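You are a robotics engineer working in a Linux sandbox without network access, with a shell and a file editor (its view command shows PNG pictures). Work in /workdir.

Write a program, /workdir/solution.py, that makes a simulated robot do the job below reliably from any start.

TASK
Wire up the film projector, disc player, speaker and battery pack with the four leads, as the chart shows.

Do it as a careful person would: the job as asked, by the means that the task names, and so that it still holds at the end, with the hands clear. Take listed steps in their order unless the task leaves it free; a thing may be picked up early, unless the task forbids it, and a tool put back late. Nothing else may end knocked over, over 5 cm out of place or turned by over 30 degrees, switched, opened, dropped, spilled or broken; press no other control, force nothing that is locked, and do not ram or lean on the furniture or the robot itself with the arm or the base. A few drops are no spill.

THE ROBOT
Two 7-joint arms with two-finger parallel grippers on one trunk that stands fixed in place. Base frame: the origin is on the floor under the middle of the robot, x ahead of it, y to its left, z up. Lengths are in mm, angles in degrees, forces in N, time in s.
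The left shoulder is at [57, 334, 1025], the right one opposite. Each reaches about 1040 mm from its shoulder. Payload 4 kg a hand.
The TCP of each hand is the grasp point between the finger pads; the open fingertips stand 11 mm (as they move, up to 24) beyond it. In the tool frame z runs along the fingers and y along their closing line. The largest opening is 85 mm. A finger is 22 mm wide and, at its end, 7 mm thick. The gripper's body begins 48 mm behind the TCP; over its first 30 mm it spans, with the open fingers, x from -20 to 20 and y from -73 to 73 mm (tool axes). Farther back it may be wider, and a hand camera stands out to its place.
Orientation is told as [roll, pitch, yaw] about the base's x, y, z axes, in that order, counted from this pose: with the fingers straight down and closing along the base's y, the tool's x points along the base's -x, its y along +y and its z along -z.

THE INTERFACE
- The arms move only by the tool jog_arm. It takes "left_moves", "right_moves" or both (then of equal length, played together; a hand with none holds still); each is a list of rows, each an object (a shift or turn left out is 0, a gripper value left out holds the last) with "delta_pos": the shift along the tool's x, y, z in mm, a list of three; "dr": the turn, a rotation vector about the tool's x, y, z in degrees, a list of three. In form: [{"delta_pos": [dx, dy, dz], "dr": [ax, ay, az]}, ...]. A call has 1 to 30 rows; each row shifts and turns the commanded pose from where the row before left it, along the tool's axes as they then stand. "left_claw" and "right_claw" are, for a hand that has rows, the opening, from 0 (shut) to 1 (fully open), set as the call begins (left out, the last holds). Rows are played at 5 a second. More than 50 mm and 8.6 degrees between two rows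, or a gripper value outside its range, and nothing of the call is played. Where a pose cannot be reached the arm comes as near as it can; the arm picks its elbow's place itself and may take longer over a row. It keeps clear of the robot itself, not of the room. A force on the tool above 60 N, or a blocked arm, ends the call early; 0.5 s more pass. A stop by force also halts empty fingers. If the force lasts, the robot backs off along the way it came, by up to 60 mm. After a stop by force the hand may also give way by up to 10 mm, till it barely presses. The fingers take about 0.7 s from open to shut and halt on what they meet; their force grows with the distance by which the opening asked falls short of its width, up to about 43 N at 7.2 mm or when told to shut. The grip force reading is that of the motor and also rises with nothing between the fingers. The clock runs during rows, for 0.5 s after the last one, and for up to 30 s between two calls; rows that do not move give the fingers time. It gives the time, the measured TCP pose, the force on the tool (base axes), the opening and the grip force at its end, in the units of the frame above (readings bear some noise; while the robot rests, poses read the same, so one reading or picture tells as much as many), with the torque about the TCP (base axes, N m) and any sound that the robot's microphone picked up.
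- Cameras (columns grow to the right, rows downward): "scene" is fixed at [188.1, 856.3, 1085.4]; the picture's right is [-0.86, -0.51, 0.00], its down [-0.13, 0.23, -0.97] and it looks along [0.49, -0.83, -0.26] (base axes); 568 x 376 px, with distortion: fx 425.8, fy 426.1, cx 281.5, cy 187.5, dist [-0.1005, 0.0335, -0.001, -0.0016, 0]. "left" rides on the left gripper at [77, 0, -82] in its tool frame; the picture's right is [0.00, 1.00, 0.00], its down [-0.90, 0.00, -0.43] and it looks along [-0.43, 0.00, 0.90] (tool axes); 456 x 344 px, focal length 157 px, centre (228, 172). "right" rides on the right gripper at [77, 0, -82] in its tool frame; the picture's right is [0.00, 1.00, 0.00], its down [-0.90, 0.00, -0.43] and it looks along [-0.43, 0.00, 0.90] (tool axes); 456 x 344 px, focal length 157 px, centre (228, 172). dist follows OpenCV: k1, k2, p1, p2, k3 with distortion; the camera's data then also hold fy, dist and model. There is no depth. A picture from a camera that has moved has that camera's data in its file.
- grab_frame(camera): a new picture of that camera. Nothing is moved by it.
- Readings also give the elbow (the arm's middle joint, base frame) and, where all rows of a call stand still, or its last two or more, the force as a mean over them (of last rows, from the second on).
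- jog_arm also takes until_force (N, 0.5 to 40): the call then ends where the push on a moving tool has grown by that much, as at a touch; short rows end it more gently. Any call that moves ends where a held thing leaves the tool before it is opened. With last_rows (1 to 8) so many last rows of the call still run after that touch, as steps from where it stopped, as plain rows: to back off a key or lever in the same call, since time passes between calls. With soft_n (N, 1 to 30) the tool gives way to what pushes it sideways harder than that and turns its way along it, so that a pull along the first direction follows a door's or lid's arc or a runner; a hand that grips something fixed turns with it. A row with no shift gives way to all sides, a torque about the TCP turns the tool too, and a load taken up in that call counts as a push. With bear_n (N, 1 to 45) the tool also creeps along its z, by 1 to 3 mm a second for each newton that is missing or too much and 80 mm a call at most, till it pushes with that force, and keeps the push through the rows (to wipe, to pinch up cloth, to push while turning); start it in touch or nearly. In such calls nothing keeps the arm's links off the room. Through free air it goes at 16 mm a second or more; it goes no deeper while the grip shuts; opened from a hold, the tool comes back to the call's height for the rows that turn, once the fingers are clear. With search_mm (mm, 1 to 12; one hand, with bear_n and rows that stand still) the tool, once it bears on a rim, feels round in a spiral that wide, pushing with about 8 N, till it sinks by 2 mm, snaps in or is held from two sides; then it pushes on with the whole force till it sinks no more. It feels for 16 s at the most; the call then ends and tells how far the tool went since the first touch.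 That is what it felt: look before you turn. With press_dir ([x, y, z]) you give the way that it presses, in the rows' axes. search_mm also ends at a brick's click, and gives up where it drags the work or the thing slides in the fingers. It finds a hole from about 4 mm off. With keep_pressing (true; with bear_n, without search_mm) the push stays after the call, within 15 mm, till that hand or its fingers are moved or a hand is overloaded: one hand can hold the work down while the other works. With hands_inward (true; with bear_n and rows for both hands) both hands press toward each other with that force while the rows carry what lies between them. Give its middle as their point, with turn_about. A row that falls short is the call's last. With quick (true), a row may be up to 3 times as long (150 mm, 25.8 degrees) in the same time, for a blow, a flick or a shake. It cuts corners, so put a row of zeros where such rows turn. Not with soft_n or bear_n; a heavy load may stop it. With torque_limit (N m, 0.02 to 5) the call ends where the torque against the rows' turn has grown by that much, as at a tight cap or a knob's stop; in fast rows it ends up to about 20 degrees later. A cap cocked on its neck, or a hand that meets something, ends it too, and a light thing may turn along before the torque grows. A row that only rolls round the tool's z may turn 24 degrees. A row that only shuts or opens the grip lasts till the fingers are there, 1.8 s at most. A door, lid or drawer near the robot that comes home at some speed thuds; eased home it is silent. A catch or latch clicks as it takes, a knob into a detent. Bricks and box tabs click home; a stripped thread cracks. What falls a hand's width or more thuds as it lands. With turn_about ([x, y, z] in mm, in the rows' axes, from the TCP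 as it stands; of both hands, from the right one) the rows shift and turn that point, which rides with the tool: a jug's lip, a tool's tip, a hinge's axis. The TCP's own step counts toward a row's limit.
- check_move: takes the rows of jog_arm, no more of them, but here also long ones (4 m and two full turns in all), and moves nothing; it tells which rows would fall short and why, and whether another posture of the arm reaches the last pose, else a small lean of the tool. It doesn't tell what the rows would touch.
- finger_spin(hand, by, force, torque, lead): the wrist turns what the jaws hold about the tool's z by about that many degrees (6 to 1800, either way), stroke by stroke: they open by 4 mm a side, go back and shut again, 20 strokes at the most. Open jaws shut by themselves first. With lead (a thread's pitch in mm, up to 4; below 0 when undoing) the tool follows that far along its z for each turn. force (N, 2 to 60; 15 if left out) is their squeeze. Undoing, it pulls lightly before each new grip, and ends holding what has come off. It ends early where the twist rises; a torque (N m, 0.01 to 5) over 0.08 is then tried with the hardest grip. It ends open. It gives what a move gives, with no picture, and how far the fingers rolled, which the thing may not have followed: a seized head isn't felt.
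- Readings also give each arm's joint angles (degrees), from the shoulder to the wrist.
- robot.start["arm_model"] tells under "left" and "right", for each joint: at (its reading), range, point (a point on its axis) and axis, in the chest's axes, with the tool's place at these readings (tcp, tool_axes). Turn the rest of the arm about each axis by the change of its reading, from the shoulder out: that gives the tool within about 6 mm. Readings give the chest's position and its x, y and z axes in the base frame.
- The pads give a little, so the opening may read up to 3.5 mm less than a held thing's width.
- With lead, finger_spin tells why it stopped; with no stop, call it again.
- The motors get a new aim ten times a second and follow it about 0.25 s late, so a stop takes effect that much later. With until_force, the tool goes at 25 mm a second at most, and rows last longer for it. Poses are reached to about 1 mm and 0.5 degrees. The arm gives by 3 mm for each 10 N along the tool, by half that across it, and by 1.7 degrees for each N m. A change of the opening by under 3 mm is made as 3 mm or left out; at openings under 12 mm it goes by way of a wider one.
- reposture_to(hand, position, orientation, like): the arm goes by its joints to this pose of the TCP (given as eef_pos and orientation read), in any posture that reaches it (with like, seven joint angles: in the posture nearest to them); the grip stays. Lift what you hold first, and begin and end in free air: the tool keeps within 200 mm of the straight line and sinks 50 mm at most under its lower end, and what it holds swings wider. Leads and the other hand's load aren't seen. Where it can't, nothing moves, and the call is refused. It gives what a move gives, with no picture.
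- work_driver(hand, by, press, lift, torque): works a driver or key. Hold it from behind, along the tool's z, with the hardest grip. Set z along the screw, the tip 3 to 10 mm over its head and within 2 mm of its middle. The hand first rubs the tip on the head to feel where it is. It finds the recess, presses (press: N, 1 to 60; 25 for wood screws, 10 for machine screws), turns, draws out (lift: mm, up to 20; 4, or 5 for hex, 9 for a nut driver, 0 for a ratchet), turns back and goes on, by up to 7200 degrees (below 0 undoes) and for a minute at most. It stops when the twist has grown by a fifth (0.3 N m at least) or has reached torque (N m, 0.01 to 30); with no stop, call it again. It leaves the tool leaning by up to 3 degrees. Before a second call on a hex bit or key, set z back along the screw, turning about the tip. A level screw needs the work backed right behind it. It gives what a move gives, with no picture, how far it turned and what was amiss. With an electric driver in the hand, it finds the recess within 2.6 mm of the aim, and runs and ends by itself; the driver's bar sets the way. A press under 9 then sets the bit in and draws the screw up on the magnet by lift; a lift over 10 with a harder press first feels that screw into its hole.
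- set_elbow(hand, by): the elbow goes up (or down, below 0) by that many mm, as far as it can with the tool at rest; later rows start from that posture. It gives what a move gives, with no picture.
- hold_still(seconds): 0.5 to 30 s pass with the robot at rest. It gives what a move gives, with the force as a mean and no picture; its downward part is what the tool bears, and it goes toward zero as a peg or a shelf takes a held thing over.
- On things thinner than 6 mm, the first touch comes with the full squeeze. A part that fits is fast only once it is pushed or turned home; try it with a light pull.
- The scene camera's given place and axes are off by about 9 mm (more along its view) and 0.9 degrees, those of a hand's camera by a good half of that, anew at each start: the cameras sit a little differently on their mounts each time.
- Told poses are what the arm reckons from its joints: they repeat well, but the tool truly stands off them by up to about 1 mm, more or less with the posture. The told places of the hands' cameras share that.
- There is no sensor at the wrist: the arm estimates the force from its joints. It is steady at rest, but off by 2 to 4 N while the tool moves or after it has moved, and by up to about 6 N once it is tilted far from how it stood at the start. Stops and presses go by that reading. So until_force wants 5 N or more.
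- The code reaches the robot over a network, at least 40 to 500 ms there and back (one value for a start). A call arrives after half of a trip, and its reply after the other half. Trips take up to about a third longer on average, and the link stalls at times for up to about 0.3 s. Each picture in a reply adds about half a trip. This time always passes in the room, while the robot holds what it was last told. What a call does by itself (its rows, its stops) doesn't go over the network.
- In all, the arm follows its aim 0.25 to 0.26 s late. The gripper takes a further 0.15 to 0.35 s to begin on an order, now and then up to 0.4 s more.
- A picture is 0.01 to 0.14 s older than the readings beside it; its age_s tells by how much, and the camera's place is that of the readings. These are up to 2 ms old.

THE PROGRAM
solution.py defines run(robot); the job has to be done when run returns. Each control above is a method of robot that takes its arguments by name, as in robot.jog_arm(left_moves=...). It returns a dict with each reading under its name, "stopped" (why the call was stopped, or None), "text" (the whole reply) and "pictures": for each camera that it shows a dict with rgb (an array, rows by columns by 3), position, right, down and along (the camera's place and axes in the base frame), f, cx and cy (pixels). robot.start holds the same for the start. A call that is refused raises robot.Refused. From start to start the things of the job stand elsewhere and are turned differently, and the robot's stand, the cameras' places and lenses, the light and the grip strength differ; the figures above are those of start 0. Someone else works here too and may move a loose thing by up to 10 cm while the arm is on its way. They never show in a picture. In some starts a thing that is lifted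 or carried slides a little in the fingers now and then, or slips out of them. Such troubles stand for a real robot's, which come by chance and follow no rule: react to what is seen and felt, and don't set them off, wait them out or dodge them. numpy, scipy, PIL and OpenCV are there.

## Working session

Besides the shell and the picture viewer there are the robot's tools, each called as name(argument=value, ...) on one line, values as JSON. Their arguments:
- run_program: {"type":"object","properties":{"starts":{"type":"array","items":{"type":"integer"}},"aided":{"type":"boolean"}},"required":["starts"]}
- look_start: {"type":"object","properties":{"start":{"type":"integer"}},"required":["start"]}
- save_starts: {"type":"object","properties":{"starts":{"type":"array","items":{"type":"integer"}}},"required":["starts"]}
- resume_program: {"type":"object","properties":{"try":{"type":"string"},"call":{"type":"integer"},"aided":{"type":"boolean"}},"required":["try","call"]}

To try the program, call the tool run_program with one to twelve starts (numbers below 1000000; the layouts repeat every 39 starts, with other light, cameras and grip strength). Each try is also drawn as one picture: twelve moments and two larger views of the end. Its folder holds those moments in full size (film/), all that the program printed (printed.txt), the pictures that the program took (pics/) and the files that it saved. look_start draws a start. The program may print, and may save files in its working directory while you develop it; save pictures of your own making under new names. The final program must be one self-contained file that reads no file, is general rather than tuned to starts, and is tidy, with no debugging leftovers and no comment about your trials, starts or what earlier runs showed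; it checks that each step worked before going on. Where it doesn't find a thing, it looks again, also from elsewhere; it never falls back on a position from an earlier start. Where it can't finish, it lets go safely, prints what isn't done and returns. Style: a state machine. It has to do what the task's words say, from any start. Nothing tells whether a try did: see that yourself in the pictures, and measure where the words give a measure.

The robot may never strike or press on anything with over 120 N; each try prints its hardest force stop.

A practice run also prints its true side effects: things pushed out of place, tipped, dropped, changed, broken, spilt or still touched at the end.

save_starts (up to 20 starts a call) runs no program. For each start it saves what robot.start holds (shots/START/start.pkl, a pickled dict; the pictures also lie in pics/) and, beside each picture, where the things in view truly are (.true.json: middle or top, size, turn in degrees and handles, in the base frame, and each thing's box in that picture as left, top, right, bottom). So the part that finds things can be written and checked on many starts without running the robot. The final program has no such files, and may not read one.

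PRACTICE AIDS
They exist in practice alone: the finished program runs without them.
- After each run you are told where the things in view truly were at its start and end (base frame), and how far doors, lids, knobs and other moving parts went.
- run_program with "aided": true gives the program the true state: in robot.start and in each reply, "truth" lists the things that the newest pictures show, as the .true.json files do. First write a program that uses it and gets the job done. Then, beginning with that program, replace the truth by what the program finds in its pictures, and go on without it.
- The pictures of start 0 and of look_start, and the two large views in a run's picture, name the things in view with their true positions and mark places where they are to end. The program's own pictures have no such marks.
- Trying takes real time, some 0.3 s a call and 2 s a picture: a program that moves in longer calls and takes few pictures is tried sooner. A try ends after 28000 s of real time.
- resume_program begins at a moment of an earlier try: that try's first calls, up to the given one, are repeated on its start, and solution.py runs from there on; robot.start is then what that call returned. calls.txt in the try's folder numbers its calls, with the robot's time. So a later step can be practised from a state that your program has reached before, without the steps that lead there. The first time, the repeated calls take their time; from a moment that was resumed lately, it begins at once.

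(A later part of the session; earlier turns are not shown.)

```bash
cd /workdir && cat src/04_plugs.py src/05_arm.py
```

```text
# ---------------------------------------------------------------------------------------------
# Finding the plugs
# ---------------------------------------------------------------------------------------------


@dataclass(frozen=True)
class Plug:
    kind: PlugKind
    pose: Pose
    score: float = 1.0

    @property
    def middle(self):
        return self.pose.outer((-self.kind.length / 2, 0, 0))

    @property
    def sleeve(self):
        return self.pose.outer((-self.kind.length - SLEEVE / 2, 0, 0))

    def holds(self, point):
        """Whether the point is on or next to it, seen from above."""
        x, y, _ = self.pose.inner(point)
        return -self.kind.length - SLEEVE - 6 < x < self.kind.pin and abs(y) < 9

    def is_like(self, other):
        return self.kind is other.kind and np.linalg.norm(self.middle - other.middle) < 25 and \
            abs(wrap(self.pose.yaw - other.pose.yaw)) < 45

    def solids(self):
        """Corner points of its body and of its sleeve."""
        return [self.pose.outer(points) for points in plug_solids(self.kind)]

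    def pin_solid(self):
        across, up = np.array(self.kind.hole) / 2
        return self.pose.outer(grid((0, self.kind.pin), (-across, across), (-up, up)))

    def cord_solid(self):
        """The space in which its cord may run on."""
        end = -self.kind.length - SLEEVE
        return self.pose.outer(np.vstack([grid((end,), (-4, 4), (0,)), grid((end - 20,), (-16, 16), (-5, 5))]))


@functools.cache
def plug_solids(kind):
    def ring(x, across, up, rounding):
        angles = np.radians(np.arange(11.25, 360, 22.5))
        y, z = np.cos(angles), np.sin(angles)
        return np.stack([np.full_like(y, x), np.sign(y) * (across - rounding) + rounding * y,
                         np.sign(z) * (up - rounding) + rounding * z], 1)

    across, up = kind.width / 2, kind.height / 2
    rounding = up if kind.is_round else 2.0
    body = [ring(x, across, up, rounding) for x in (-1, 1 - kind.length)]
    body += [ring(x, across - 1, up - 1, rounding - 1) for x in (0, -kind.length)]
    sleeve = [ring(-kind.length, 3.7, 3.7, 3.7), ring(-kind.length - SLEEVE, 2.8, 2.8, 2.8)]
    return np.vstack(body), np.vstack(sleeve)


class LeadView:
    """A view told apart by colour: shares[colour] is the share of each pixel that this lead covers."""

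    def __init__(self, view, table, hidden, front):
        self.view, self.table = view, table
        self.open = view.clear * (1.0 - view.covered(hidden, margin=1))
        around = grid(front + span(-190, -10, 5), view.camera.origin[1] + span(-150, 150, 5), (table,))[None]
        wood = view.sample(view.rgb, around)[view.sample(self.open, around) > 0.99]
        wood = np.median(wood if len(wood) > 50 else view.rgb[:120].reshape(-1, 3), axis=0)
        self.shares = self._unmix(cv2.GaussianBlur(view.rgb, (0, 0), 0.6) * (TABLE_RGB / wood))

    @staticmethod
    def _unmix(rgb):
        """Explains each pixel as a mix of the table's colour and of one lead's, in any light."""
        shares, errors = {}, {}
        for colour, lead in LEAD_RGB.items():
            basis = np.array([TABLE_RGB, lead], float)
            parts = rgb @ np.linalg.pinv(basis)
            parts[..., 0] = np.maximum(parts[..., 0], -0.25 * parts[..., 1])
            errors[colour] = np.linalg.norm(rgb - parts @ basis, axis=-1)
            shares[colour] = np.clip(parts[..., 1] / np.maximum(parts.sum(-1), 0.25), 0, 1)
            if colour == "white":
                shares[colour] *= np.clip(parts.sum(-1) / 0.4, 0, 1)
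        rivals = {"white": ("red", "green"), "blue": ("red", "green"),
                  "red": ("white", "blue", "green"), "green": ("white", "blue", "red")}
        for colour, others in rivals.items():
            shares[colour] *= errors[colour] <= np.min([errors[other] for other in others], axis=0) + 2.0
        # White is a mix of blue and the table's colour, too: only the core of a blue thing tells them apart.
        near = {colour: cv2.dilate((shares[colour] > 0.62).astype(np.uint8), np.ones((5, 5), np.uint8))
                for colour in ("blue", "red", "green")}
        shares["white"] *= 1 - np.max(list(near.values()), axis=0)
        shares["blue"] *= near["blue"]
        return {colour: share.astype(np.float32) for colour, share in shares.items()}

    def others(self, colour):
        return np.max([share for other, share in self.shares.items() if other != colour], axis=0)

    def clutter(self, apart_from=None):
        """Pictures of all that lies on the table, and of what is thicker than a cord."""
        taken = (np.max(list(self.shares.values()), axis=0) * self.open > 0.5).astype(np.float32)
        if apart_from:
            taken *= 1 - self.view.covered(apart_from.solids() + [apart_from.pin_solid()], 1)
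        size = self.view.pixel_size(apart_from.middle) if apart_from else 1.0
        disc = cv2.getStructuringElement(cv2.MORPH_ELLIPSE, (2 * int(1.0 * CORD / size) + 1,) * 2)
        return taken, cv2.morphologyEx(taken, cv2.MORPH_OPEN, disc)

    def follow_cord(self, plug, length):
        """Poses every few mm along a plug's cord, each with how surely it shows there (0 to 1)."""
        step, turns = 5.0, np.arange(-30, 31, 3)
        own, others = self.shares[plug.kind.colour] * self.open, self.others(plug.kind.colour)
        pose = level_pose(*plug.pose.outer((-plug.kind.length - SLEEVE, 0, 0))[:2], self.table + CORD / 2, plug.pose.yaw)
        trail = []
        for _ in range(int(length / step)):
            ways = [pose.turned((0, 0, turn)) for turn in turns]
            fan = np.array([way.outer(grid((-step, -2 * step), (-1.2, 0, 1.2), (0,))) for way in ways])
            shows = self.view.sample(own, fan).mean(1)
            best = np.argmax(shows - 0.002 * abs(turns))
            hidden = np.maximum(self.view.sample(others, fan), 1 - self.view.sample(self.open, fan))[best].max()
            pose = ways[best].moved(-step)
            trail.append((pose, max(min(1.0, shows[best] / 0.5), 0.7 * hidden)))
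        return trail

    def cord_ends(self, kind, xs, ys):
        """Likely poses of such plugs on the table, the best first, within these evenly spaced ranges."""
        step = xs[1] - xs[0]
        points = grid(xs, ys, (self.table + kind.height / 2,)).reshape(len(xs), len(ys), 3)
        own = self.view.sample(self.shares[kind.colour] * self.open, points)
        crossing = cv2.dilate((self.others(kind.colour) * self.open > 0.5).astype(np.float32), np.ones((3, 3)))
        maybe = np.maximum(own, 0.7 * self.view.sample(crossing, points))
        axis = step * np.arange(-int(44 / step), int(44 / step) + 1)
        cells = grid(axis, axis, (0,)).reshape(len(axis), len(axis), 3)
        half, end, yaws, scores = kind.width / 2, kind.length / 2, np.arange(0, 360, 15), []

        def mean(image, zone):
            return cv2.filter2D(image, -1, (zone / zone.sum()).astype(np.float32), borderType=cv2.BORDER_CONSTANT)

        for yaw in yaws:
            x, y, _ = np.moveaxis(cells @ euler(0, 0, yaw), -1, 0)
            inside = (abs(x) < end - 2) & (abs(y) < half - 1)
            body = np.minimum(mean(maybe, inside), 2 * mean(own, inside))
            cord = mean(maybe, (abs(x + end + 12) < 8) & (abs(y) < 2.5))
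            ahead = mean(own, (abs(x - end - 18) < 7) & (abs(y) < half + 2))
            beside = mean(own, (abs(x) < end + 8) & (abs(abs(y) - half - 9) < 3))
            scores.append(body * (0.6 + 0.4 * cord) - 0.9 * ahead - 0.7 * beside)
        best, yaws = np.max(scores, axis=0), yaws[np.argmax(scores, axis=0)]
        poses = []
        while len(poses) < 7 and best.max() > 0.35:
            cell = np.unravel_index(best.argmax(), best.shape)
            poses.append(level_pose(*points[cell], yaws[cell]).moved(end))
            best[np.linalg.norm(points - points[cell], axis=-1) < 14] = 0
        return poses

    def credit(self, plug):
        """From 0.5 to 1: how well a cord shows behind the plug, and a bright pin before a round one."""
        cord = np.mean([sure for _, sure in self.follow_cord(plug, 20)])
        tip = plug.pose.outer(grid(span(3, plug.kind.pin + 2, 1), span(-2, 2, 1), (0,)))[None]
        pin = self.view.sample(self.shares["white"] * self.open, tip).max() / 0.3 if plug.kind.is_round else 1.0
        return (0.6 + 0.4 * cord) * (0.85 + 0.15 * min(1.0, pin))


class Outline:
    """Compares the outline of a plug, near a given pose, with a view."""
    BLEED, BLUR = 0.45, 1.2      # pixels by which a colour spreads beyond its edge, and over which it fades

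    def __init__(self, leads, plug, width=5):
        self.view, self.kind = leads.view, plug.kind
        doubtful = [plug.cord_solid()] + ([plug.pin_solid()] if plug.kind.colour == "white" else [])
        inside = self.view.covered(plug.solids(), 0)
        used = self.view.covered(plug.solids(), width) * leads.open
        self.seen = (inside * used).sum() / max(inside.sum(), 1)
        used *= (1 - self.view.covered(doubtful, 1) * (1 - inside)) * (leads.others(plug.kind.colour) < 0.4)
        self.bare = (inside * used).sum() / max(self.seen * inside.sum(), 1)         # not under another lead
        self.pixels = np.argwhere(used > 0)[:, ::-1].astype(float)
        self.shares = leads.shares[plug.kind.colour][used > 0]
        core = leads.shares[plug.kind.colour][inside * used > 0]
        self.shares = np.minimum(1.0, self.shares / max(0.7, np.median(core) if len(core) else 1.0))

    def drawn(self, pose):
        depth = np.inf
        for points in plug_solids(self.kind):
            corners = self.view.project(pose.outer(points))
            corners = corners[cv2.convexHull(corners.astype(np.float32), returnPoints=False).ravel()]
            edges = np.roll(corners, -1, axis=0) - corners
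            normals = edges[:, ::-1] * (1, -1) / (np.linalg.norm(edges, axis=1, keepdims=True) + 1e-9)
            depth = np.minimum(depth, (self.pixels @ normals.T - (corners * normals).sum(1)).max(1))
        return 0.5 - 0.5 * np.tanh((depth - self.BLEED) / self.BLUR)

    def misfit(self, pose):
        return self.drawn(pose) - self.shares

    def overlap(self, pose):
        """From 0 to 1: how well the outline and the pixels of the lead's colour agree."""
        drawn = self.drawn(pose)
        return np.minimum(drawn, self.shares).sum() / (np.maximum(drawn, self.shares).sum() + 5.0)


def fit_plug(leads, plug, doubt=(10.0, 10.0, 30.0)):
    """Fits a level plug to a view. doubt: how far it may be off lengthwise, sideways and in yaw."""
    middle, half = Pose(plug.middle, plug.pose.axes), plug.kind.length / 2

    def pose_for(change):
        return middle.moved(*change[:2]).turned((0, 0, change[2])).moved(half)

    change = np.zeros(3)
    for width in (6, 4):
        outline = Outline(leads, plug, width)
        if len(outline.pixels) < 30:
            return replace(plug, score=0.0)
        change = least_squares(lambda c: np.concatenate([outline.misfit(pose_for(c)), 0.5 * c / doubt]), change,
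                               loss="soft_l1", f_scale=0.4, xtol=1e-3, ftol=1e-4, max_nfev=25).x
        plug = replace(plug, pose=pose_for(change))
    return replace(plug, score=outline.overlap(plug.pose) * min(1.0, 3 * outline.seen) * min(1.0, 2 * outline.bare))


def distinct(plugs):
    """The plugs, the best first, without those that lie where a better one of their colour does."""
    kept = []
    for plug in sorted(plugs, key=lambda p: -p.score):
        if not any(other.kind.colour == plug.kind.colour and other.holds(plug.middle) for other in kept):
            kept.append(plug)
    return kept


def find_plugs(leads, kinds, xs, ys, duds=()):
    """The plugs of these kinds that lie on the table within the ranges, other than the duds."""
    fits = [fit_plug(leads, Plug(kind, pose)) for kind in kinds for pose in leads.cord_ends(kind, xs, ys)]
    fits = [replace(plug, score=plug.score * leads.credit(plug)) for plug in fits if plug.score > 0.5]
    return distinct([plug for plug in fits if plug.score > 0.56 and not any(plug.is_like(dud) for dud in duds)])


class HoldPicture:
    """How the rear and the front of a held plug look to the hand's camera, to tell when it slides."""
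    SLACK, FINE = 7, 4       # pixels that are searched, and steps to a pixel

    def __init__(self, leads, plug):
        view, kind = leads.view, plug.kind
        light = cv2.GaussianBlur(np.log(view.rgb.mean(2) + 20), (0, 0), 0.7)
        marks = ((np.sqrt(abs(cv2.Sobel(light, -1, 0, 1))), (-kind.length, 0, kind.height / 4), 7, 0.55),
                 (leads.shares[kind.colour], (0, 0, kind.height / 2), 4, 0.35))
        self.patches = []
        for image, point, rows, breadth in marks:
            across = np.linspace(-breadth, breadth, 21) * kind.width
            down = np.arange(-(rows + self.SLACK) * self.FINE, (rows + self.SLACK) * self.FINE + 1) / self.FINE
            pixels = (view.project(plug.pose.outer(point)) + grid(down, across)[:, ::-1]).astype(np.float32)
            self.patches.append(cv2.remap(image, pixels.reshape(len(down), -1, 2), None, cv2.INTER_LINEAR))

    def slides(self, later):
        """By how many pixels the rear and the front have moved in a later picture."""
        slack, slides = self.SLACK * self.FINE, []
        for before, now in zip(self.patches, later.patches):
            likeness = cv2.matchTemplate(now, before[slack:-slack], cv2.TM_CCOEFF_NORMED).ravel()
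            slides.append((likeness.argmax() - slack) / self.FINE if likeness.max() > 0.3 else self.SLACK)
        return np.array(slides)


# ---------------------------------------------------------------------------------------------
# Moving an arm
# ---------------------------------------------------------------------------------------------


class Arm:
    """One arm with its gripper and its camera."""
    ROWS_PER_CALL = 30
    TURN_PER_ROW = 7.0
    LEAST_YAW = -95.0        # of the left wrist, which turns far the other way; the right one mirrors it

    def __init__(self, robot, name):
        self.robot, self.name = robot, name
        self.side = 1 if name == "left" else -1
        self.reading = robot.start
        self.aim = self.pose             # the commanded pose, from which the next rows count
        self.mount = None                # the camera's true place on the hand, once it is known
        self.table = TABLE_GUESS         # the table's height as this arm reckons it
        self.sounds = ""
        model = robot.start["arm_model"][name]
        shoulder, elbow, wrist = np.array(model["point"])[1::2]
        self.shoulder = shoulder + robot.start["chest position"]
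        self.length = np.linalg.norm(elbow - shoulder) + np.linalg.norm(wrist - elbow)
        self.hand_length = np.linalg.norm(wrist - model["tcp"])

    @property
    def pose(self):
        return Pose(np.array(self.reading[f"{self.name}_eef_pos"], float),
                    euler(*self.reading[f"{self.name}_orientation"]) @ FINGERS_DOWN)

    @property
    def force(self):
        return np.array(self.reading[f"{self.name}_contact_force"], float)

    @property
    def opening(self):
        return self.reading[f"{self.name}_grip_width"]

    def look(self):
        picture = self.robot.grab_frame(camera=self.name)["pictures"][self.name]
        return View(picture, self.pose, self.opening, self.mount)

    def line(self, start, goal, step, turn=TURN_PER_ROW):
        """Poses on the way from start to goal, turning the way that the wrist can."""
        first, last = hand_place(start), hand_place(goal)
        for place in (first, last):
            place[3] = self.side * ((self.side * place[3] - self.LEAST_YAW) % 360 + self.LEAST_YAW)
        way = last - first
        count = int(max(np.linalg.norm(way[:3]) / step, np.linalg.norm(way[3:]) / turn)) + 1
        return [hand_pose(*first + way * k / count) for k in range(1, count)] + [goal]

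    def route(self, goals, step, turn=TURN_PER_ROW):
        return [pose for a, b in itertools.pairwise([self.aim, *goals]) for pose in self.line(a, b, step, turn)]

    def _rows(self, poses):
        return [{"delta_pos": a.inner(b.origin).tolist(), "dr": a.turn_to(b).tolist()}
                for a, b in itertools.pairwise([self.aim, *poses])]

    def is_near(self, hand):
        """Whether the arm is long enough for the pose, with a little to spare."""
        return np.linalg.norm(hand.outer((0, 0, -self.hand_length)) - self.shoulder) < self.length - 8

    def within_reach(self, hand):
        """The pose, drawn back as far as the arm's length asks for."""
        return next(filter(self.is_near, (hand.plus((-back, 0, 0)) for back in range(0, 400, 5))), hand)

    def can_reach(self, goals):
        rows = self._rows(self.route(goals, step=200, turn=45))
        return "fall short" not in self.robot.check_move(**{f"{self.name}_moves": rows})["text"]

    def play(self, poses, opening=None, **options):
        """Goes through the poses, one to a row. Gives whether nothing stopped it."""
        if opening is not None:
            options[f"{self.name}_claw"] = float(np.clip(opening / FULL_OPENING, 0, 1))
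        for first in range(0, len(poses), self.ROWS_PER_CALL):
            part = poses[first:first + self.ROWS_PER_CALL]
            self.reading = self.robot.jog_arm(**{f"{self.name}_moves": self._rows(part)}, **options)
            self.sounds += str(self.reading.get("heard", ""))
            self.aim = self.pose if self.reading["stopped"] else part[-1]
            if self.reading["stopped"]:
                return False
        return True

    def move(self, *goals, step=40.0, opening=None, **options):
        """Goes through the goals in straight lines. Gives whether it got to the last."""
        self.play(self.route(goals, step), opening, **options)
        there = np.linalg.norm(self.pose.origin - goals[-1].origin) < 6 and \
            np.linalg.norm(self.pose.turn_to(goals[-1])) < 4
        if not there:
            self.aim = self.pose
        return there

    def settle(self, goal):
        """Takes out what the arm stands off a goal that it was just sent to."""
        for _ in range(2):
            error = goal.origin - self.pose.origin
            if 0.5 < abs(error).max() < 4:
                self.play([self.aim.plus(0.9 * error)])

    def set_opening(self, opening):
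        self.play([self.aim] * 3, opening)


# ---------------------------------------------------------------------------------------------
# What is known of the table
# ---------------------------------------------------------------------------------------------


class Bench:
    """Where the devices stand and which sockets hold their plug."""

    def __init__(self):
        self.faces = {}
        self.filled = set()

    @property
    def front(self):
        """The x of the foremost face."""
        return min(face.origin[0] for face in self.faces.values())

    def face(self, device, arm):
        """A device's pose, at the height at which this arm finds the table."""
        face = self.faces[device]
        return face.plus((arm.table - face.origin[2]) * UP)

    def seat(self, socket, arm):
        """The pose of a plug that is home in the socket."""
        return self.face(socket.device, arm).moved(*socket.place)

    def empty(self, device):
        return [socket for socket in SOCKETS if socket.device is device and socket not in self.filled]

    def boxes(self, with_plugs=True):
        """What stands on the table: each a pose and two corners."""
        boxes = []
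        for device, face in self.faces.items():
            half = device.width / 2
            boxes.append((face, (0, -half, 0), (DEVICE_DEPTH, half, device.height)))
            boxes.append((face, (20, -half - 30, 0), (DEVICE_DEPTH, half + 30, 30)))       # its rails
        for socket in self.filled if with_plugs else ():
            half = np.array([socket.kind.width, socket.kind.height]) / 2
            boxes.append((self.faces[socket.device].moved(*socket.place),
                          (-socket.kind.length - SLEEVE - 5, *-half), (0, *half)))
        return boxes

    def room(self, hand, opening):
        """How far a hand in this pose is from all that stands on the table."""
        points = hand.outer(hand_points(int(np.ceil(opening))))
        return min([box_distance(pose.inner(points), low, high).min() for pose, low, high in self.boxes()] + [999.0])

    def leads_in(self, view, arm, with_plugs=True):
        """The leads in a view, as far as they show against the table."""
        hidden = [pose.outer(grid(*zip(np.subtract(low, 2), np.add(high, 2)))) for pose, low, high in self.boxes(with_plugs)]
        return LeadView(view, arm.table, hidden, self.front)
```

```bash
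cd /workdir && cat src/06_grasp.py dev.py dv.py sum.py mk.sh
```

```text
# ---------------------------------------------------------------------------------------------
# Planning grasps
# ---------------------------------------------------------------------------------------------

TIP_GAP = 0.8                # between the shut fingertips and the table
SOCKET_LEANS = (20, 27, 33)  # the hand leans back to keep clear of the devices
SLEEVE_OPENING = 27.0


class Purpose(enum.IntEnum):
    PLUG_IN = enum.auto()        # a firm grip on the plug's body
    SHIFT = enum.auto()          # a grip on its body that only serves to lay it elsewhere
    TUG = enum.auto()            # a grip on its cord, to the same end


@dataclass(frozen=True)
class Footing:
    """Where the fingertips stand: a place in the plug's frame, and their gaps to the table and to its sides."""
    purpose: Purpose
    place: Pose
    width: float
    height: float
    left: float
    right: float
    skew: float = 0.0            # between the fingers' faces and a cord that they take

    @property
    def opening(self):
        return self.width + self.left + self.right

    def spot(self, plug):
        return plug.pose.outer(self.place.origin)

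    def hand(self, plug, table, turn, lean):
        place = plug.pose @ self.place
        axes = hand_pose(0, 0, 0, place.yaw + self.skew + turn, lean).axes
        tips = place.outer((0, (self.left - self.right) / 2, 0))
        tips[2] = table + self.height + FINGER_HALF * abs(np.sin(np.radians(lean)))
        return Pose(tips - finger_reach(self.width) * axes[:, 2], axes)

    def blocked_area(self, plug, leads, clutter):
        """The area of other things where the fingers come down and shut."""
        half, outside = self.width / 2, FINGER_THICKNESS + 1.0
        across = np.concatenate([np.arange(half + 0.5, half + self.left + outside),
                                 -np.arange(half + 0.5, half + self.right + outside)])
        points = grid(np.arange(-FINGER_HALF, FINGER_HALF + 1), across, (0,)) @ euler(0, 0, self.skew).T
        points = (plug.pose @ self.place).outer(points[abs(points[:, 1]) > half])[None]
        points[..., 2] = leads.table + CORD / 2
        everything, thick_things = clutter
        return leads.view.sample(thick_things if self.height > CORD else everything, points).sum()


@dataclass(frozen=True)
class Grasp:
    footing: Footing
    turn: float
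    lean: float

    def hand(self, plug, arm):
        return self.footing.hand(plug, arm.table, self.turn, self.lean)


def is_crossed(plug, leads, clutter):
    """Whether a cord runs over or under the plug's body, so that it may not lie flat."""
    along = np.arange(-plug.kind.length + 3, 5)
    sides = [plug.pose.outer(grid(along, (side * (plug.kind.width / 2 + 3),), (CORD / 2 - plug.kind.height / 2,)))
             for side in (-1, 1)]
    return all(leads.view.sample(clutter[0], points[None]).sum() > 2 for points in sides)


def is_covered(plug, leads):
    """Whether another lead lies on the plug."""
    top = plug.pose.outer(grid(np.arange(-plug.kind.length - 4, -2), (-2, 0, 2), (plug.kind.height / 2,)))
    return (leads.view.sample(leads.others(plug.kind.colour), top[None]) > 0.6).sum() > 6


def free_footings(plug, leads):
    """The footings that are free of other things, the best first."""
    clutter, width = leads.clutter(apart_from=plug), plug.kind.width
    sides = ((6, 6), (3, 3), (1.2, 5), (5, 1.2), (1.5, 1.5))
    footings = []
    if not is_covered(plug, leads):
        purposes = (Purpose.SHIFT,) if is_crossed(plug, leads, clutter) else (Purpose.PLUG_IN, Purpose.SHIFT)
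        for purpose, back, gaps in itertools.product(purposes, (14.5, 18, 21, 10, 5, 27), sides):
            if purpose is Purpose.SHIFT or 14 < back < 22:
                footings.append(Footing(purpose, level_pose(-back, 0, 0), width, TIP_GAP, *gaps))
        if not plug.kind.is_round:
            footings += [Footing(Purpose.SHIFT, level_pose(-back, 0, 0), width, CORD + 0.6, 3, 3) for back in (13, 7, 20)]
    trail = [plug.pose.inverse() @ pose for pose, _ in itertools.takewhile(lambda t: t[1] >= 0.5, leads.follow_cord(plug, 180))]
    tugs = [Footing(Purpose.TUG, place, 9.0, TIP_GAP - 0.3, gap, gap, skew) for place in trail
            for skew, gap in ((0, 4), (0, 1.5), (30, 10), (-30, 10), (55, 21), (-55, 21))]
    footings += sorted(tugs, key=lambda footing: np.linalg.norm(footing.place.origin) + abs(footing.skew))
    return [footing for footing in footings if footing.blocked_area(plug, leads, clutter) < 4]


def grasps_for(plug, footings, purpose, socket, arm, bench):
    """Yields the grasps for that purpose that keep the hand clear of the devices."""
    turns, leans = ((0,), SOCKET_LEANS) if purpose is Purpose.PLUG_IN else ((0, 180), (0, 12, -12, 25, -25))
    for footing, lean, turn in itertools.product([f for f in footings if f.purpose is purpose], leans, turns):
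        grasp = Grasp(footing, turn, lean)
        hand = grasp.hand(plug, arm)
        home = bench.seat(socket, arm) @ plug.pose.inverse() @ hand
        if arm.is_near(hand) and all(bench.room(hand.plus(up * UP), footing.opening) > 3 for up in range(0, 61, 15)) and \
                (purpose is not Purpose.PLUG_IN or bench.room(home, footing.width + 12) > 2.5):
            yield grasp


def sleeve_grips(kind, side):
    """Yields poses of a plug in the tool frame, with the fingers on its sleeve just behind its body.

    The first ones lean far back and to the side, where the wrist bears a push best.
    """
    for lean, roll in ((40, -25 * side), (40, 25 * side), (40, 0), (33, 0), (25, 0)):
        hand = Pose(np.array([-kind.length - 4.0, 0, 0]), euler(roll, 0, 0) @ hand_pose(0, 0, 0, 0, lean).axes)
        yield hand.moved(FINGER_HALF, 0, 3 - finger_reach(7)).inverse()


def has_room_for_sleeve(hand, bench):
    return all(bench.room(pose, SLEEVE_OPENING) > 3 for pose in (hand.plus((10, 0, 0)), hand.moved(z=-25), hand.moved(z=-50)))


def free_spot(leads, near, front):
    """A place for a plug's middle, near a point, with room for the fingers round it."""
    xs, ys = front + np.arange(-230, -20, 2.0), near[1] + np.arange(-150, 151, 2.0)
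    points = grid(xs, ys, (leads.table + CORD / 2,)).reshape(len(xs), len(ys), 3)
    taken = leads.view.sample(leads.clutter()[0], points) + 0.2 * (1 - leads.view.sample(leads.open, points))
    crowd = cv2.blur(taken, (21, 27)) + 0.5 * cv2.blur(taken, (35, 41))
    cost = 900 * crowd + np.linalg.norm(points[..., :2] - near[:2], axis=-1)
    cost[(xs > front - 60) | (xs < front - 180)] = np.inf
    return points[np.unravel_index(cost.argmin(), cost.shape)]




# ======== development only ========
import pickle, time as _time
np.set_printoptions(precision=1, suppress=True, linewidth=200)
import builtins
def print(*a):
    with open('dev.txt', 'a') as f: builtins.print(*a, file=f)
    if str(a[0]).startswith(('Not', 'All', 'A call', 'The ')): builtins.print(*a)
DEV = {'n': 0, 'truth': [], 'job': None, 'state': ''}
def _tp(colour, near):
    c = [t for t in DEV['truth'] if t['name'] == colour + ' plug']
    if not c: return None
    return min(c, key=lambda t: np.linalg.norm(np.array(t['centre']) - near))
def _cmp(plug):
    t = _tp(plug.kind.colour, plug.middle)
    if t is None: return ''
    c = plug.pose.outer((plug.kind.pin - t['size'][2] / 2, 0, 0))
    return 'true-est %s dyaw %.0f dpitch %.0f' % ((np.array(t['centre']) - c) @ plug.pose.axes, wrap(t['yaw'] + 90 - plug.pose.yaw), 90 - t['tilt'] - plug.pose.pitch)
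_look = Arm.look
def _dlook(self):
    r = self.robot.grab_frame(camera=self.name)
    DEV['truth'] = r.get('truth', []); DEV['n'] += 1
    j = DEV['job']
    pickle.dump(dict(pic=dict(r['pictures'][self.name]), hand=(self.pose.origin, self.pose.axes), opening=self.opening, mount=self.mount, table=self.table, arm=self.name,
                     truth=DEV['truth'], state=DEV['state'], faces={d.name: (*f.origin, f.yaw) for d, f in j.bench.faces.items()},
                     filled=[(s.device.name, s.label) for s in j.bench.filled]), open('v%03d.pkl' % DEV['n'], 'wb'))
    return View(r['pictures'][self.name], self.pose, self.opening, self.mount)
Arm.look = _dlook
def _wrap(cls, name, after):
    f = getattr(cls, name)
    def g(self, *a, **k):
        r = f(self, *a, **k); after(self, r, *a); return r
    setattr(cls, name, g)
def _state(name):
    f = getattr(Job, name)
    def g(self):
        DEV['job'] = self; DEV['state'] = name
        r = f(self)
        e = self.errand
        (name in ('survey', 'calibrate', 'grip', 'push', 'lay_down', 'inspect', 'reseat', 'finish') or r.name == 'CHOOSE' and name != 'release') and print('  #%s -> %s v%d t=%.0f %s' % (name, r.name, DEV['n'], max(a.reading['t'] for a in (self.left, self.right)), e.arm.name if e and e.arm else ''))
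        return r
    setattr(Job, name, g)
for _s in State:
    if _s.name != 'DONE': _state(_s.name.lower())
_wrap(Job, 'calibrate', lambda j, r: print('  #cal', [(a.mount, round(a.table, 2)) for a in (j.left, j.right)], {d.name[0]: np.array([*f.origin[:2], f.yaw]) for d, f in j.bench.faces.items()}))
_wrap(Job, 'search', lambda j, r, c: print('  #search', c, [(p.kind.name, p.middle[:2], round(p.pose.yaw), round(float(p.score), 2)) for p in r]))
def _plan(j, r):
    e = j.errand
    if e.grasp: f = e.grasp.footing; print('  #plan', e.arm.name, f.purpose.name, f.place.origin[:2], f.height, f.left, f.right, hand_place(e.grasp.hand(e.plug, e.arm))[:5])
_wrap(Job, 'approach', _plan)
def _hold(j, r):
    e = j.errand
    print('  #hold w', e.arm.opening, e.picture and e.picture.slides(r), _cmp(Plug(e.plug.kind, e.arm.pose @ e.held)))
_wrap(Job, 'hold_picture', _hold)
def _sees(j, r, *a):
    e = j.errand; f = j.bench.faces[e.socket.device]; t = [t for t in DEV['truth'] if t['name'] == e.socket.device.name]
    tf = t and level_pose(*t[0]['centre'][:2], 740, t[0]['yaw'] + 90).moved(-t[0]['size'][1] / 2)
    print('  #sees', r, np.array([*f.origin[:2], f.yaw]), tf and np.array([*tf.origin[:2], tf.yaw]), _cmp(Plug(e.plug.kind, e.arm.pose @ e.held)))
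_wrap(Job, 'sees_socket', _sees)
_press = Job.press
def _dpress(self, start, *a, **k):
    axes = self.bench.seat(self.errand.socket, self.errand.arm).axes
    arm = self.errand.arm; log = []; steer = self.steer; front = self.errand.held.origin
    def p(*a, **k):
        r = steer(*a, **k); log.append((self.depth(), *((arm.pose.outer(front) - start.outer(front)) @ axes)[1:], *(arm.force @ axes))); return r
    self.steer = p
    try: r = _press(self, start, *a, **k)
    finally: del self.steer
    log = np.array(log)
    print('  #press', self.errand.plug.kind.name, 'SNAP' if 'snap' in arm.sounds else 'FAIL', arm.sounds, (arm.reading['stopped'] or '')[:60], 'w', arm.opening, 'maxF %.0f' % -log[:, 3].min(), 'lat', abs(log[:, 4:]).max(0), 'off', abs(log[:, 1:3]).max(0), ' '.join('%.1f:%.0f(%.1f)' % (l[0], -l[3], l[2]) for l in log))
    return r
Job.press = _dpress
_play = Arm.play
def _dplay(self, *a, **k):
    n = len(self.sounds); r = _play(self, *a, **k)
    if self.sounds[n:].replace('snap', '').strip(" []',") or ('snap' in self.sounds[n:] and DEV['state'] not in ('push', 'reseat')): print('  #HEARD', DEV['state'], self.sounds[n:], 't=%.0f' % self.reading['t'])
    return r
Arm.play = _dplay
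def _located(j, r, arm, device):
    f = j.bench.faces.get(device); t = [t for t in DEV['truth'] if t['name'] == device.name]
    tf = t and level_pose(*t[0]['centre'][:2], 740, t[0]['yaw'] + 90).moved(-t[0]['size'][1] / 2)
    DEV['state'] != 'survey' and print('  #locate', device.name, r, 'v%d' % DEV['n'], np.array([*f.origin[:2], f.yaw]), tf and np.array([*tf.origin[:2], tf.yaw]))
_wrap(Job, 'locate', _located)
def _moved(arm, r, *goals):
    if not r: print('  #MOVE SHORT', arm.name, hand_place(goals[-1]), hand_place(arm.pose), arm.force, (arm.reading['stopped'] or '')[:100])
_wrap(Arm, 'move', _moved)
def _seated(j, r, arm, socket):
    print('  #seated', socket, 'v%d' % DEV['n'], r and (j.bench.seat(socket, arm).inner(r.pose.origin), round(wrap(r.pose.yaw - j.bench.seat(socket, arm).yaw)), round(float(r.score), 2), _cmp(r)))
_wrap(Job, 'seated_plug', _seated)
import glob, pickle, json, time
src=''.join(open(f).read() for f in sorted(glob.glob('/workdir/src/0[1-9]*.py')))
exec(compile(src,'src','exec'))
from mont import mont
np.set_printoptions(precision=2,suppress=True,linewidth=160)
def snapview(path,hand,mount=None):
    d=pickle.load(open(path,'rb')); l=d['last']
    return View(d['pic'],Pose(np.array(l[hand+'_eef_pos']),euler(*l[hand+'_orientation'])@FINGERS_DOWN),l[hand+'_grip_width'],mount)
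S9=(1,4,7,12,16,18,19,23,28,32,35,38)
def tface(d,T):
    t=T[d.name]; yaw=t['yaw']+90
    return level_pose(*t['centre'][:2],740,yaw).moved(-t['size'][1]/2)
def dsolids(T,m=8):
    return [tface(d,T).outer(grid((-m,160),(-d.width/2-m,d.width/2+m),(0,d.height+m))) for d in DEVICES if d.name in T]
def tplugs(T):
    out=[]
    for k,t in T.items():
        if isinstance(k,tuple):
            kind=[q for q in KINDS if q.width==t['size'][0] and k[0].startswith(q.colour)][0]
            out.append(Plug(kind,level_pose(*t['centre'],t['yaw']+90).moved(t['size'][2]/2-kind.pin)))
    return out
def draw(v,plugs,sc=2,im=None):
    im=cv2.resize(np.clip(v.rgb if im is None else im,0,255).astype(np.uint8),None,fx=sc,fy=sc,interpolation=cv2.INTER_CUBIC)
    for p in plugs:
        for s in p.solids():
            cv2.polylines(im,[cv2.convexHull(np.round(((v.project(s)+.5)*sc-.5)*16).astype(np.int32))],True,(255,0,255),1,cv2.LINE_AA,4)
    return np.ascontiguousarray(im[::-1,::-1])
def shareim(L):
    return sum(L.shares[c][...,None]*np.array(rgb) for c,rgb in dict(white=(255,255,255),blue=(40,80,255),red=(255,0,0),green=(0,255,0)).items())*(0.35+0.65*L.open[...,None])
def load(run,n):
    d=pickle.load(open(f'/workdir/runs/{run}'+'/v%03d.pkl'%n,'rb'))
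    v=View(d['pic'],Pose(*d['hand']),d['opening'],d['mount'])
    b=Bench(); b.faces={q:level_pose(*d['faces'][q.name]) for q in DEVICES if q.name in d['faces']}
    b.filled={s for s in SOCKETS if (s.device.name,s.label) in d['filled']}
    class A: table=d['table']
    d['v']=v; d['bench']=b; d['A']=A
    d['T']={(t['name'] if 'plug' not in t['name'] else (t['name'],tuple(t['centre']))):t for t in d['truth']}
    return d
def crop(v,im,point,sc,r=(40,50)):
    u,w=v.project(point); H,W=v.rgb.shape[:2]; u=int((W-1-u)*sc); w=int((H-1-w)*sc)
    im=np.pad(im,((r[1]*sc,)*2,(r[0]*sc,)*2,(0,0)))
    return im[max(w,0):max(w,0)+2*r[1]*sc,max(u,0):max(u,0)+2*r[0]*sc]
import glob,sys,re,collections
for f in sorted(glob.glob(f'runs/{sys.argv[1]}_start*/dev.txt')):
    L=open(f).read().splitlines()
    ev=collections.Counter(l for l in L if not l.startswith('  #') and 'plugged in' not in l)
    print(f.split('/')[1], L[-1][-12:], '|', L[-2][:60])
    for l,c in ev.items(): print('    ',c,l[:110])
    for l in L:
        if 'SHORT' in l or ('#press' in l and ('FAIL' in l or 'stopped' in l)): print('      ',l[3:int(sys.argv[2]) if len(sys.argv)>2 else 170])
cd /workdir; cat src/0*.py > solution.py; [ "$1" = final ] || cat dev.py >> solution.py; python -c "import solution"
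```

```bash
cd /workdir && sed -n 1,300p src/07_job.py
```

```text
# ---------------------------------------------------------------------------------------------
# The job
# ---------------------------------------------------------------------------------------------


class State(enum.Enum):
    SURVEY = enum.auto()         # find the devices
    CALIBRATE = enum.auto()      # find how the cameras sit on the hands
    CHOOSE = enum.auto()         # find the next plug
    APPROACH = enum.auto()       # look at it closely and plan the grasp
    GRIP = enum.auto()
    SIGHT = enum.auto()          # carry it to its socket and line it up
    PUSH = enum.auto()
    RELEASE = enum.auto()
    LAY_DOWN = enum.auto()       # put it where it can be taken well
    INSPECT = enum.auto()        # look whether each plug sits in its socket
    RESEAT = enum.auto()         # press home one that may not be fast
    FINISH = enum.auto()
    DONE = enum.auto()


@dataclass
class Errand:
    """One plug on its way to one socket."""
    plug: Plug
    socket: Socket
    arm: Arm = None
    grasp: Grasp = None
    from_above: LeadView = None
    held: Pose = None            # the plug in the tool frame
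    picture: HoldPicture = None  # taken just after the grip
    offset: tuple = (0.0, 0.0)   # where the next push aims: to the left of and above the socket's middle
    misses: int = 0              # pushes that were off the socket's hole


class Job:
    LEAD_ORDER = ("red", "green", "blue", "white")
    MOST_ERRANDS = 40
    CARRY_HEIGHT = 62.0
    MOST_MISSES = 4                                  # with one grip
    OFFSETS = ((0, -1.6), (0, 1.6), (1.8, 0), (-1.8, 0), (0, -3.2))      # tried in turn after misses
    ROCKING = (0.5, 1, 0.5, 0, -0.5, -1, -0.5, 0)    # heights that a plug which goes hard is taken through

    def __init__(self, robot):
        self.robot = robot
        self.left, self.right = Arm(robot, "left"), Arm(robot, "right")
        self.bench = Bench()
        self.errand = None
        self.errands = 0
        self.setbacks = collections.Counter()        # by socket
        self.last_seen = {}                          # by lead: the y of its loose plugs
        self.duds = []                               # what looked like plugs from afar, but not from near
        self.failed_grips = []                       # the purpose and the spot of each, since the last good one
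        self.offsets = {socket: itertools.cycle(self.OFFSETS) for socket in SOCKETS}
        self.latched = set()                         # the sockets whose plug was heard to snap home
        self.reseats = collections.Counter()         # by socket, since a loose plug was last taken

    def run(self):
        state = State.SURVEY
        while state is not State.DONE:
            try:
                state = getattr(self, state.name.lower())()
            except self.robot.Refused as refusal:
                print(f"A call was refused: {refusal}")
                state = State.DONE if state is State.FINISH else State.FINISH

    # ----- getting about

    def other(self, arm):
        return self.right if arm is self.left else self.left

    def arms_for(self, y):
        """Both arms, the one that is better placed for work at y first."""
        return (self.left, self.right) if y > 0 else (self.right, self.left)

    def way(self, arm, start, goal):
        """Goals that lead from start to goal round the devices."""
        least = min(8.0, self.bench.room(start, arm.opening) - 1, self.bench.room(goal, arm.opening) - 1)
        for back, up in ((0, 0), (0, 50), (50, 30), (50, 100), (110, 60), (0, 200), (110, 200)):
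            shift = np.array([-back, 0, up])
            goals = [arm.within_reach(pose.plus(shift)) for pose in (start, goal) if back or up] + [goal]
            poses = [pose for a, b in itertools.pairwise([start, *goals]) for pose in arm.line(a, b, 15, 10)]
            if all(self.bench.room(pose, arm.opening) > least for pose in poses):
                break
        return goals

    def travel(self, arm, goal, **options):
        other = self.other(arm)
        if arm.side * (goal.origin[1] - other.aim.origin[1]) < 400:
            self.park(other)
        return arm.move(*self.way(arm, arm.aim, arm.within_reach(goal)), **options)

    def park(self, arm):
        goal = hand_pose(420, arm.side * 560, arm.table + 250)
        if np.linalg.norm(arm.aim.origin - goal.origin) > 10:
            arm.move(*self.way(arm, arm.aim, goal), step=48)

    def look_from(self, arm, hand, **options):
        self.travel(arm, hand, **options)
        return arm.look()

    def look_down(self, arm, x, y, heights):
        """Looks at a place from as steeply above as the devices and the arm's length allow."""
        stands = [(up, ahead) for up in heights for ahead in (40, 15, -10)] + [(heights[-1], -40), (heights[-1], -80)]
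        for (up, ahead), lean in itertools.product(stands, (0, 12, 24)):
            hand = hand_pose(x + ahead + 0.8 * lean, y, arm.table + up + lean, 0, lean)
            if arm.is_near(hand) and self.bench.room(hand, 40) > 12:
                break
        return self.look_from(arm, hand, opening=40)

    def facing(self, arm, device, back, left, up, yaw, lean):
        """A hand that looks at a point of a device's face from that far back, and clear of the others."""
        face = self.bench.face(device, arm)
        hand = hand_pose(*face.outer((0, left, up)), yaw, lean).plus(euler(0, 0, yaw) @ (-back, 0, 0))
        while self.bench.room(hand, arm.opening) < 20:
            hand = hand.plus((-10, 0, 0))
        return hand

    # ----- the devices

    def survey(self):
        first_look = {self.left: (BATTERY, PLAYER), self.right: (SPEAKER, PROJECTOR)}
        for attempt, (x, y, z, lean) in enumerate(((500, 270, 930, 28), (490, 150, 920, 32), (490, 390, 920, 32),
                                                   (490, 0, 950, 28), (430, 270, 980, 25))):
            for arm in (self.left, self.right):
                missing = [d for d in (DEVICES if attempt else first_look[arm]) if d not in self.bench.faces]
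                if missing:
                    view = self.look_from(arm, hand_pose(x, arm.side * y, z, 0, lean))
                    self.spot_devices(view, missing)
                    self.confirm_devices(arm, [d for d in missing if d in self.bench.faces])
            if len(self.bench.faces) == len(DEVICES):
                return State.CALIBRATE
        print("Not found:", ", ".join(d.name for d in DEVICES if d not in self.bench.faces))
        return State.FINISH

    def spot_devices(self, view, devices):
        for device in devices:
            y = view.camera.origin[1]
            places = grid(span(590, 850, 7), span(y - 420, y + 420, 5), (TABLE_GUESS,), (-4, 4))
            for known, face in self.bench.faces.items():
                beside = abs(places[:, 1] - face.origin[1]) > (known.width + device.width) / 2
                places = places[beside & (abs(places[:, 0] - face.origin[0]) < 120)]
            if len(places):
                face, score = search_face(view, device, places)
                if score > 0.6:
                    self.bench.faces[device] = face

    def confirm_devices(self, arm, devices):
        """Forgets those whose sockets don't show from near."""
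        for device in devices:
            if not self.locate(arm, device, least=max(1, len(device.sockets) - 1)):
                del self.bench.faces[device]

    def locate(self, arm, device, least=1, **options):
        """Measures a device anew by its strip and by at least so many empty sockets, from elsewhere if need be."""
        sockets = self.bench.empty(device)
        middle = np.mean([socket.offset for socket in sockets] or [0])
        for back, left, up, yaw in ((100, 0, 115, 0), (90, 45, 100, 15), (90, -45, 100, -15)):
            view = self.look_from(arm, self.facing(arm, device, back, middle + left, up, yaw, 35), **options)
            face = self.bench.face(device, arm)
            for reach in (0, 110):
                if reach:
                    shifts = grid(span(-reach, reach, 6), span(-reach, reach, 5), (0,), (-8, 0, 8))
                    face, _ = search_face(view, device, shifts + (*face.origin, 0))
                found, seen = refine_face(view, device, sockets, face, reach=22)
                pattern, likeness = search_face(view, device, np.array([[*found.origin, found.yaw]]))
                if len(seen) >= least and likeness > 0.5 and (seen or np.linalg.norm(pattern.origin - found.origin) < 6):
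                    self.bench.faces[device] = found
                    return True
        return False

    def calibrate(self):
        stands = ((90, 120, 0, 35), (75, 90, -25, 30), (75, 90, 25, 30), (60, 110, 0, 45), (60, 62, 0, 10), (45, 56, 0, 20))
        for arm, device, lefts in ((self.right, PROJECTOR, (0, -125, 60)), (self.left, BATTERY, (0, 120, -110))):
            sightings, seams, error = [], [], np.inf
            for left, (back, up, yaw, lean) in itertools.product(lefts, stands):
                view = self.look_from(arm, self.facing(arm, device, back, left, up, yaw, lean))
                for near in DEVICES:
                    face = self.bench.face(near, arm)
                    if abs(face.origin[1] - view.hand.origin[1]) < near.width / 2 + 130:
                        holes = find_holes(view, self.bench.empty(near), face, reach=22 if error > 1.5 else 12)
                        sightings += [(view, socket, pixel) for socket, pixel in holes.items()]
                if error < 1.5 and not seams:
                    seams = self.look_at_seam(arm)
                if len(sightings) > 3:
                    arm.mount, arm.table, faces, error = calibrate(sightings, seams, self.bench.faces)
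                    counts = collections.Counter(socket.device for _, socket, _ in sightings)
                    self.bench.faces.update({d: face for d, face in faces.items() if counts[d] > 3})
                if error < 0.4 and seams:
                    break
            if error > 1.5:
                print(f"The {arm.name} camera could not be calibrated.")
                return State.FINISH
        return State.CHOOSE

    @staticmethod
    def look_at_seam(arm):
        arm.set_opening(0)
        view = arm.look()
        arm.set_opening(FULL_OPENING)
        pixel = find_seam(view)
        return [] if pixel is None else [(view, pixel)]

    # ----- from the table into the fingers

    def open_sockets(self, colour=None):
        return [socket for socket in CHART.get(colour, WIRED) if socket not in self.bench.filled]

    def rank(self, socket):
        """What keeps failing waits. So does the player: its two cords, once fast, hang over other plugs."""
        return self.setbacks[socket] // 3, socket.device is PLAYER, self.LEAD_ORDER.index(socket.kind.colour)

    def choose(self):
        self.errand = None
        if not self.open_sockets():
            return State.INSPECT
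        self.errands += 1
        if self.errands > self.MOST_ERRANDS:
            return State.FINISH
        colour = min(self.open_sockets(), key=self.rank).kind.colour
        errands = self.errands_for(colour, self.search(colour))
        if not errands:
            print(f"No loose {colour} plug is in sight.")
            self.setbacks.update(self.open_sockets(colour) * (1 if self.duds else 3))
            self.duds = []
            return State.INSPECT
        self.errand = min(errands, key=lambda errand: self.rank(errand.socket))
        return State.APPROACH

    def search(self, colour):
        """The loose plugs of a lead, looked for from one place after the other."""
        sockets, front = self.open_sockets(colour), self.bench.front
        row = [face.origin[1] for face in self.bench.faces.values()]
        likely = self.last_seen.get(colour) or [np.mean([self.bench.seat(s, self.left).origin[1] for s in CHART[colour]])]
        ys = [*likely, *sorted(span(min(row) - 120, max(row) + 160, 230), key=lambda y: abs(y - likely[0]))]
        plugs = []
        for count, ((back, lean), y) in enumerate(itertools.product(((145, 10), (45, 0), (220, 0)), ys), 1):
            arm = self.arms_for(y)[0]
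            view = self.look_from(arm, hand_pose(front - back, y, arm.table + 150, 0, lean))
            xs, ys_near = front + np.arange(-340, 70, 2.0), y + np.arange(-270, 271, 2.0)
            kinds = {socket.kind for socket in sockets}
            plugs = distinct(plugs + find_plugs(self.bench.leads_in(view, arm), kinds, xs, ys_near, self.duds))
            if sum(plug.score > 0.72 or count >= len(ys) for plug in plugs) >= len(sockets):
                break
        plugs = sorted(plugs[:len(sockets)], key=lambda plug: -plug.middle[1])
        self.last_seen[colour] = [np.mean([plug.middle[1] for plug in plugs])] if plugs else None
        return plugs

    def errands_for(self, colour, plugs):
        """Pairs the plugs, given from left to right, with sockets; the best errand first."""
        seats = {socket: self.bench.seat(socket, self.left).origin for socket in self.open_sockets(colour)}
        if len(plugs) == len(seats) and len({socket.kind for socket in seats}) == 1:
            pairs = zip(plugs, sorted(seats, key=lambda socket: -seats[socket][1]))
        else:
            pairs = [(plug, min((socket for socket in seats if socket.kind is plug.kind),
                                key=lambda socket: abs(seats[socket][1] - plug.middle[1]))) for plug in plugs]

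        def cost(errand):
            """A short way is best, but a plug that is carried past its mate twists the cord into a loop."""
            here, there = errand.plug.middle, seats[errand.socket]
            apart = [(there[1] - mate.middle[1]) * np.sign(here[1] - mate.middle[1])
                     for mate in plugs if mate is not errand.plug]
            return np.linalg.norm(there - here) + 5 * max(0, 60 - min(apart, default=60))

        return sorted(itertools.starmap(Errand, pairs), key=cost)

    def set_back(self, reason):
        print(f"{self.errand.socket}: {reason}")
        self.setbacks[self.errand.socket] += 1
        return State.CHOOSE

    def dud(self, reason):
        self.duds.append(self.errand.plug)
        return self.set_back(reason)

    def arms_for_errand(self):
        plug, seat = self.errand.plug, self.bench.seat(self.errand.socket, self.left)
        arms = self.arms_for((plug.middle[1] + seat.origin[1]) / 2 + 1.5 * plug.pose.yaw)
        return [arm for arm in arms if arm.side * plug.middle[1] > -260]

    def approach(self):
        errand = self.errand
        if not self.look_closely():
            return self.dud("the plug isn't where it seemed to be")
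        footings = [footing for footing in free_footings(errand.plug, errand.from_above)
                    if not any(purpose is footing.purpose and np.linalg.norm(spot - footing.spot(errand.plug)) < 8
                               for purpose, spot in self.failed_grips)]
        for purpose, arm in itertools.product(Purpose, self.arms_for_errand()):
            end = self.bench.seat(errand.socket, arm) if purpose is Purpose.PLUG_IN else level_pose(*errand.plug.pose.origin)
            if purpose is Purpose.PLUG_IN and arm.side * end.origin[1] < -220:
                continue
            grasps = grasps_for(errand.plug, footings, purpose, errand.socket, arm, self.bench)
            for grasp in itertools.islice(grasps, 3 if purpose is Purpose.PLUG_IN else 12):
                hand = grasp.hand(errand.plug, arm)
                if arm.can_reach([hand, end @ errand.plug.pose.inverse() @ hand]):
                    errand.arm, errand.grasp = arm, grasp
                    return State.GRIP
        self.failed_grips = []
        return self.set_back("there is no room for the fingers at the plug")
```

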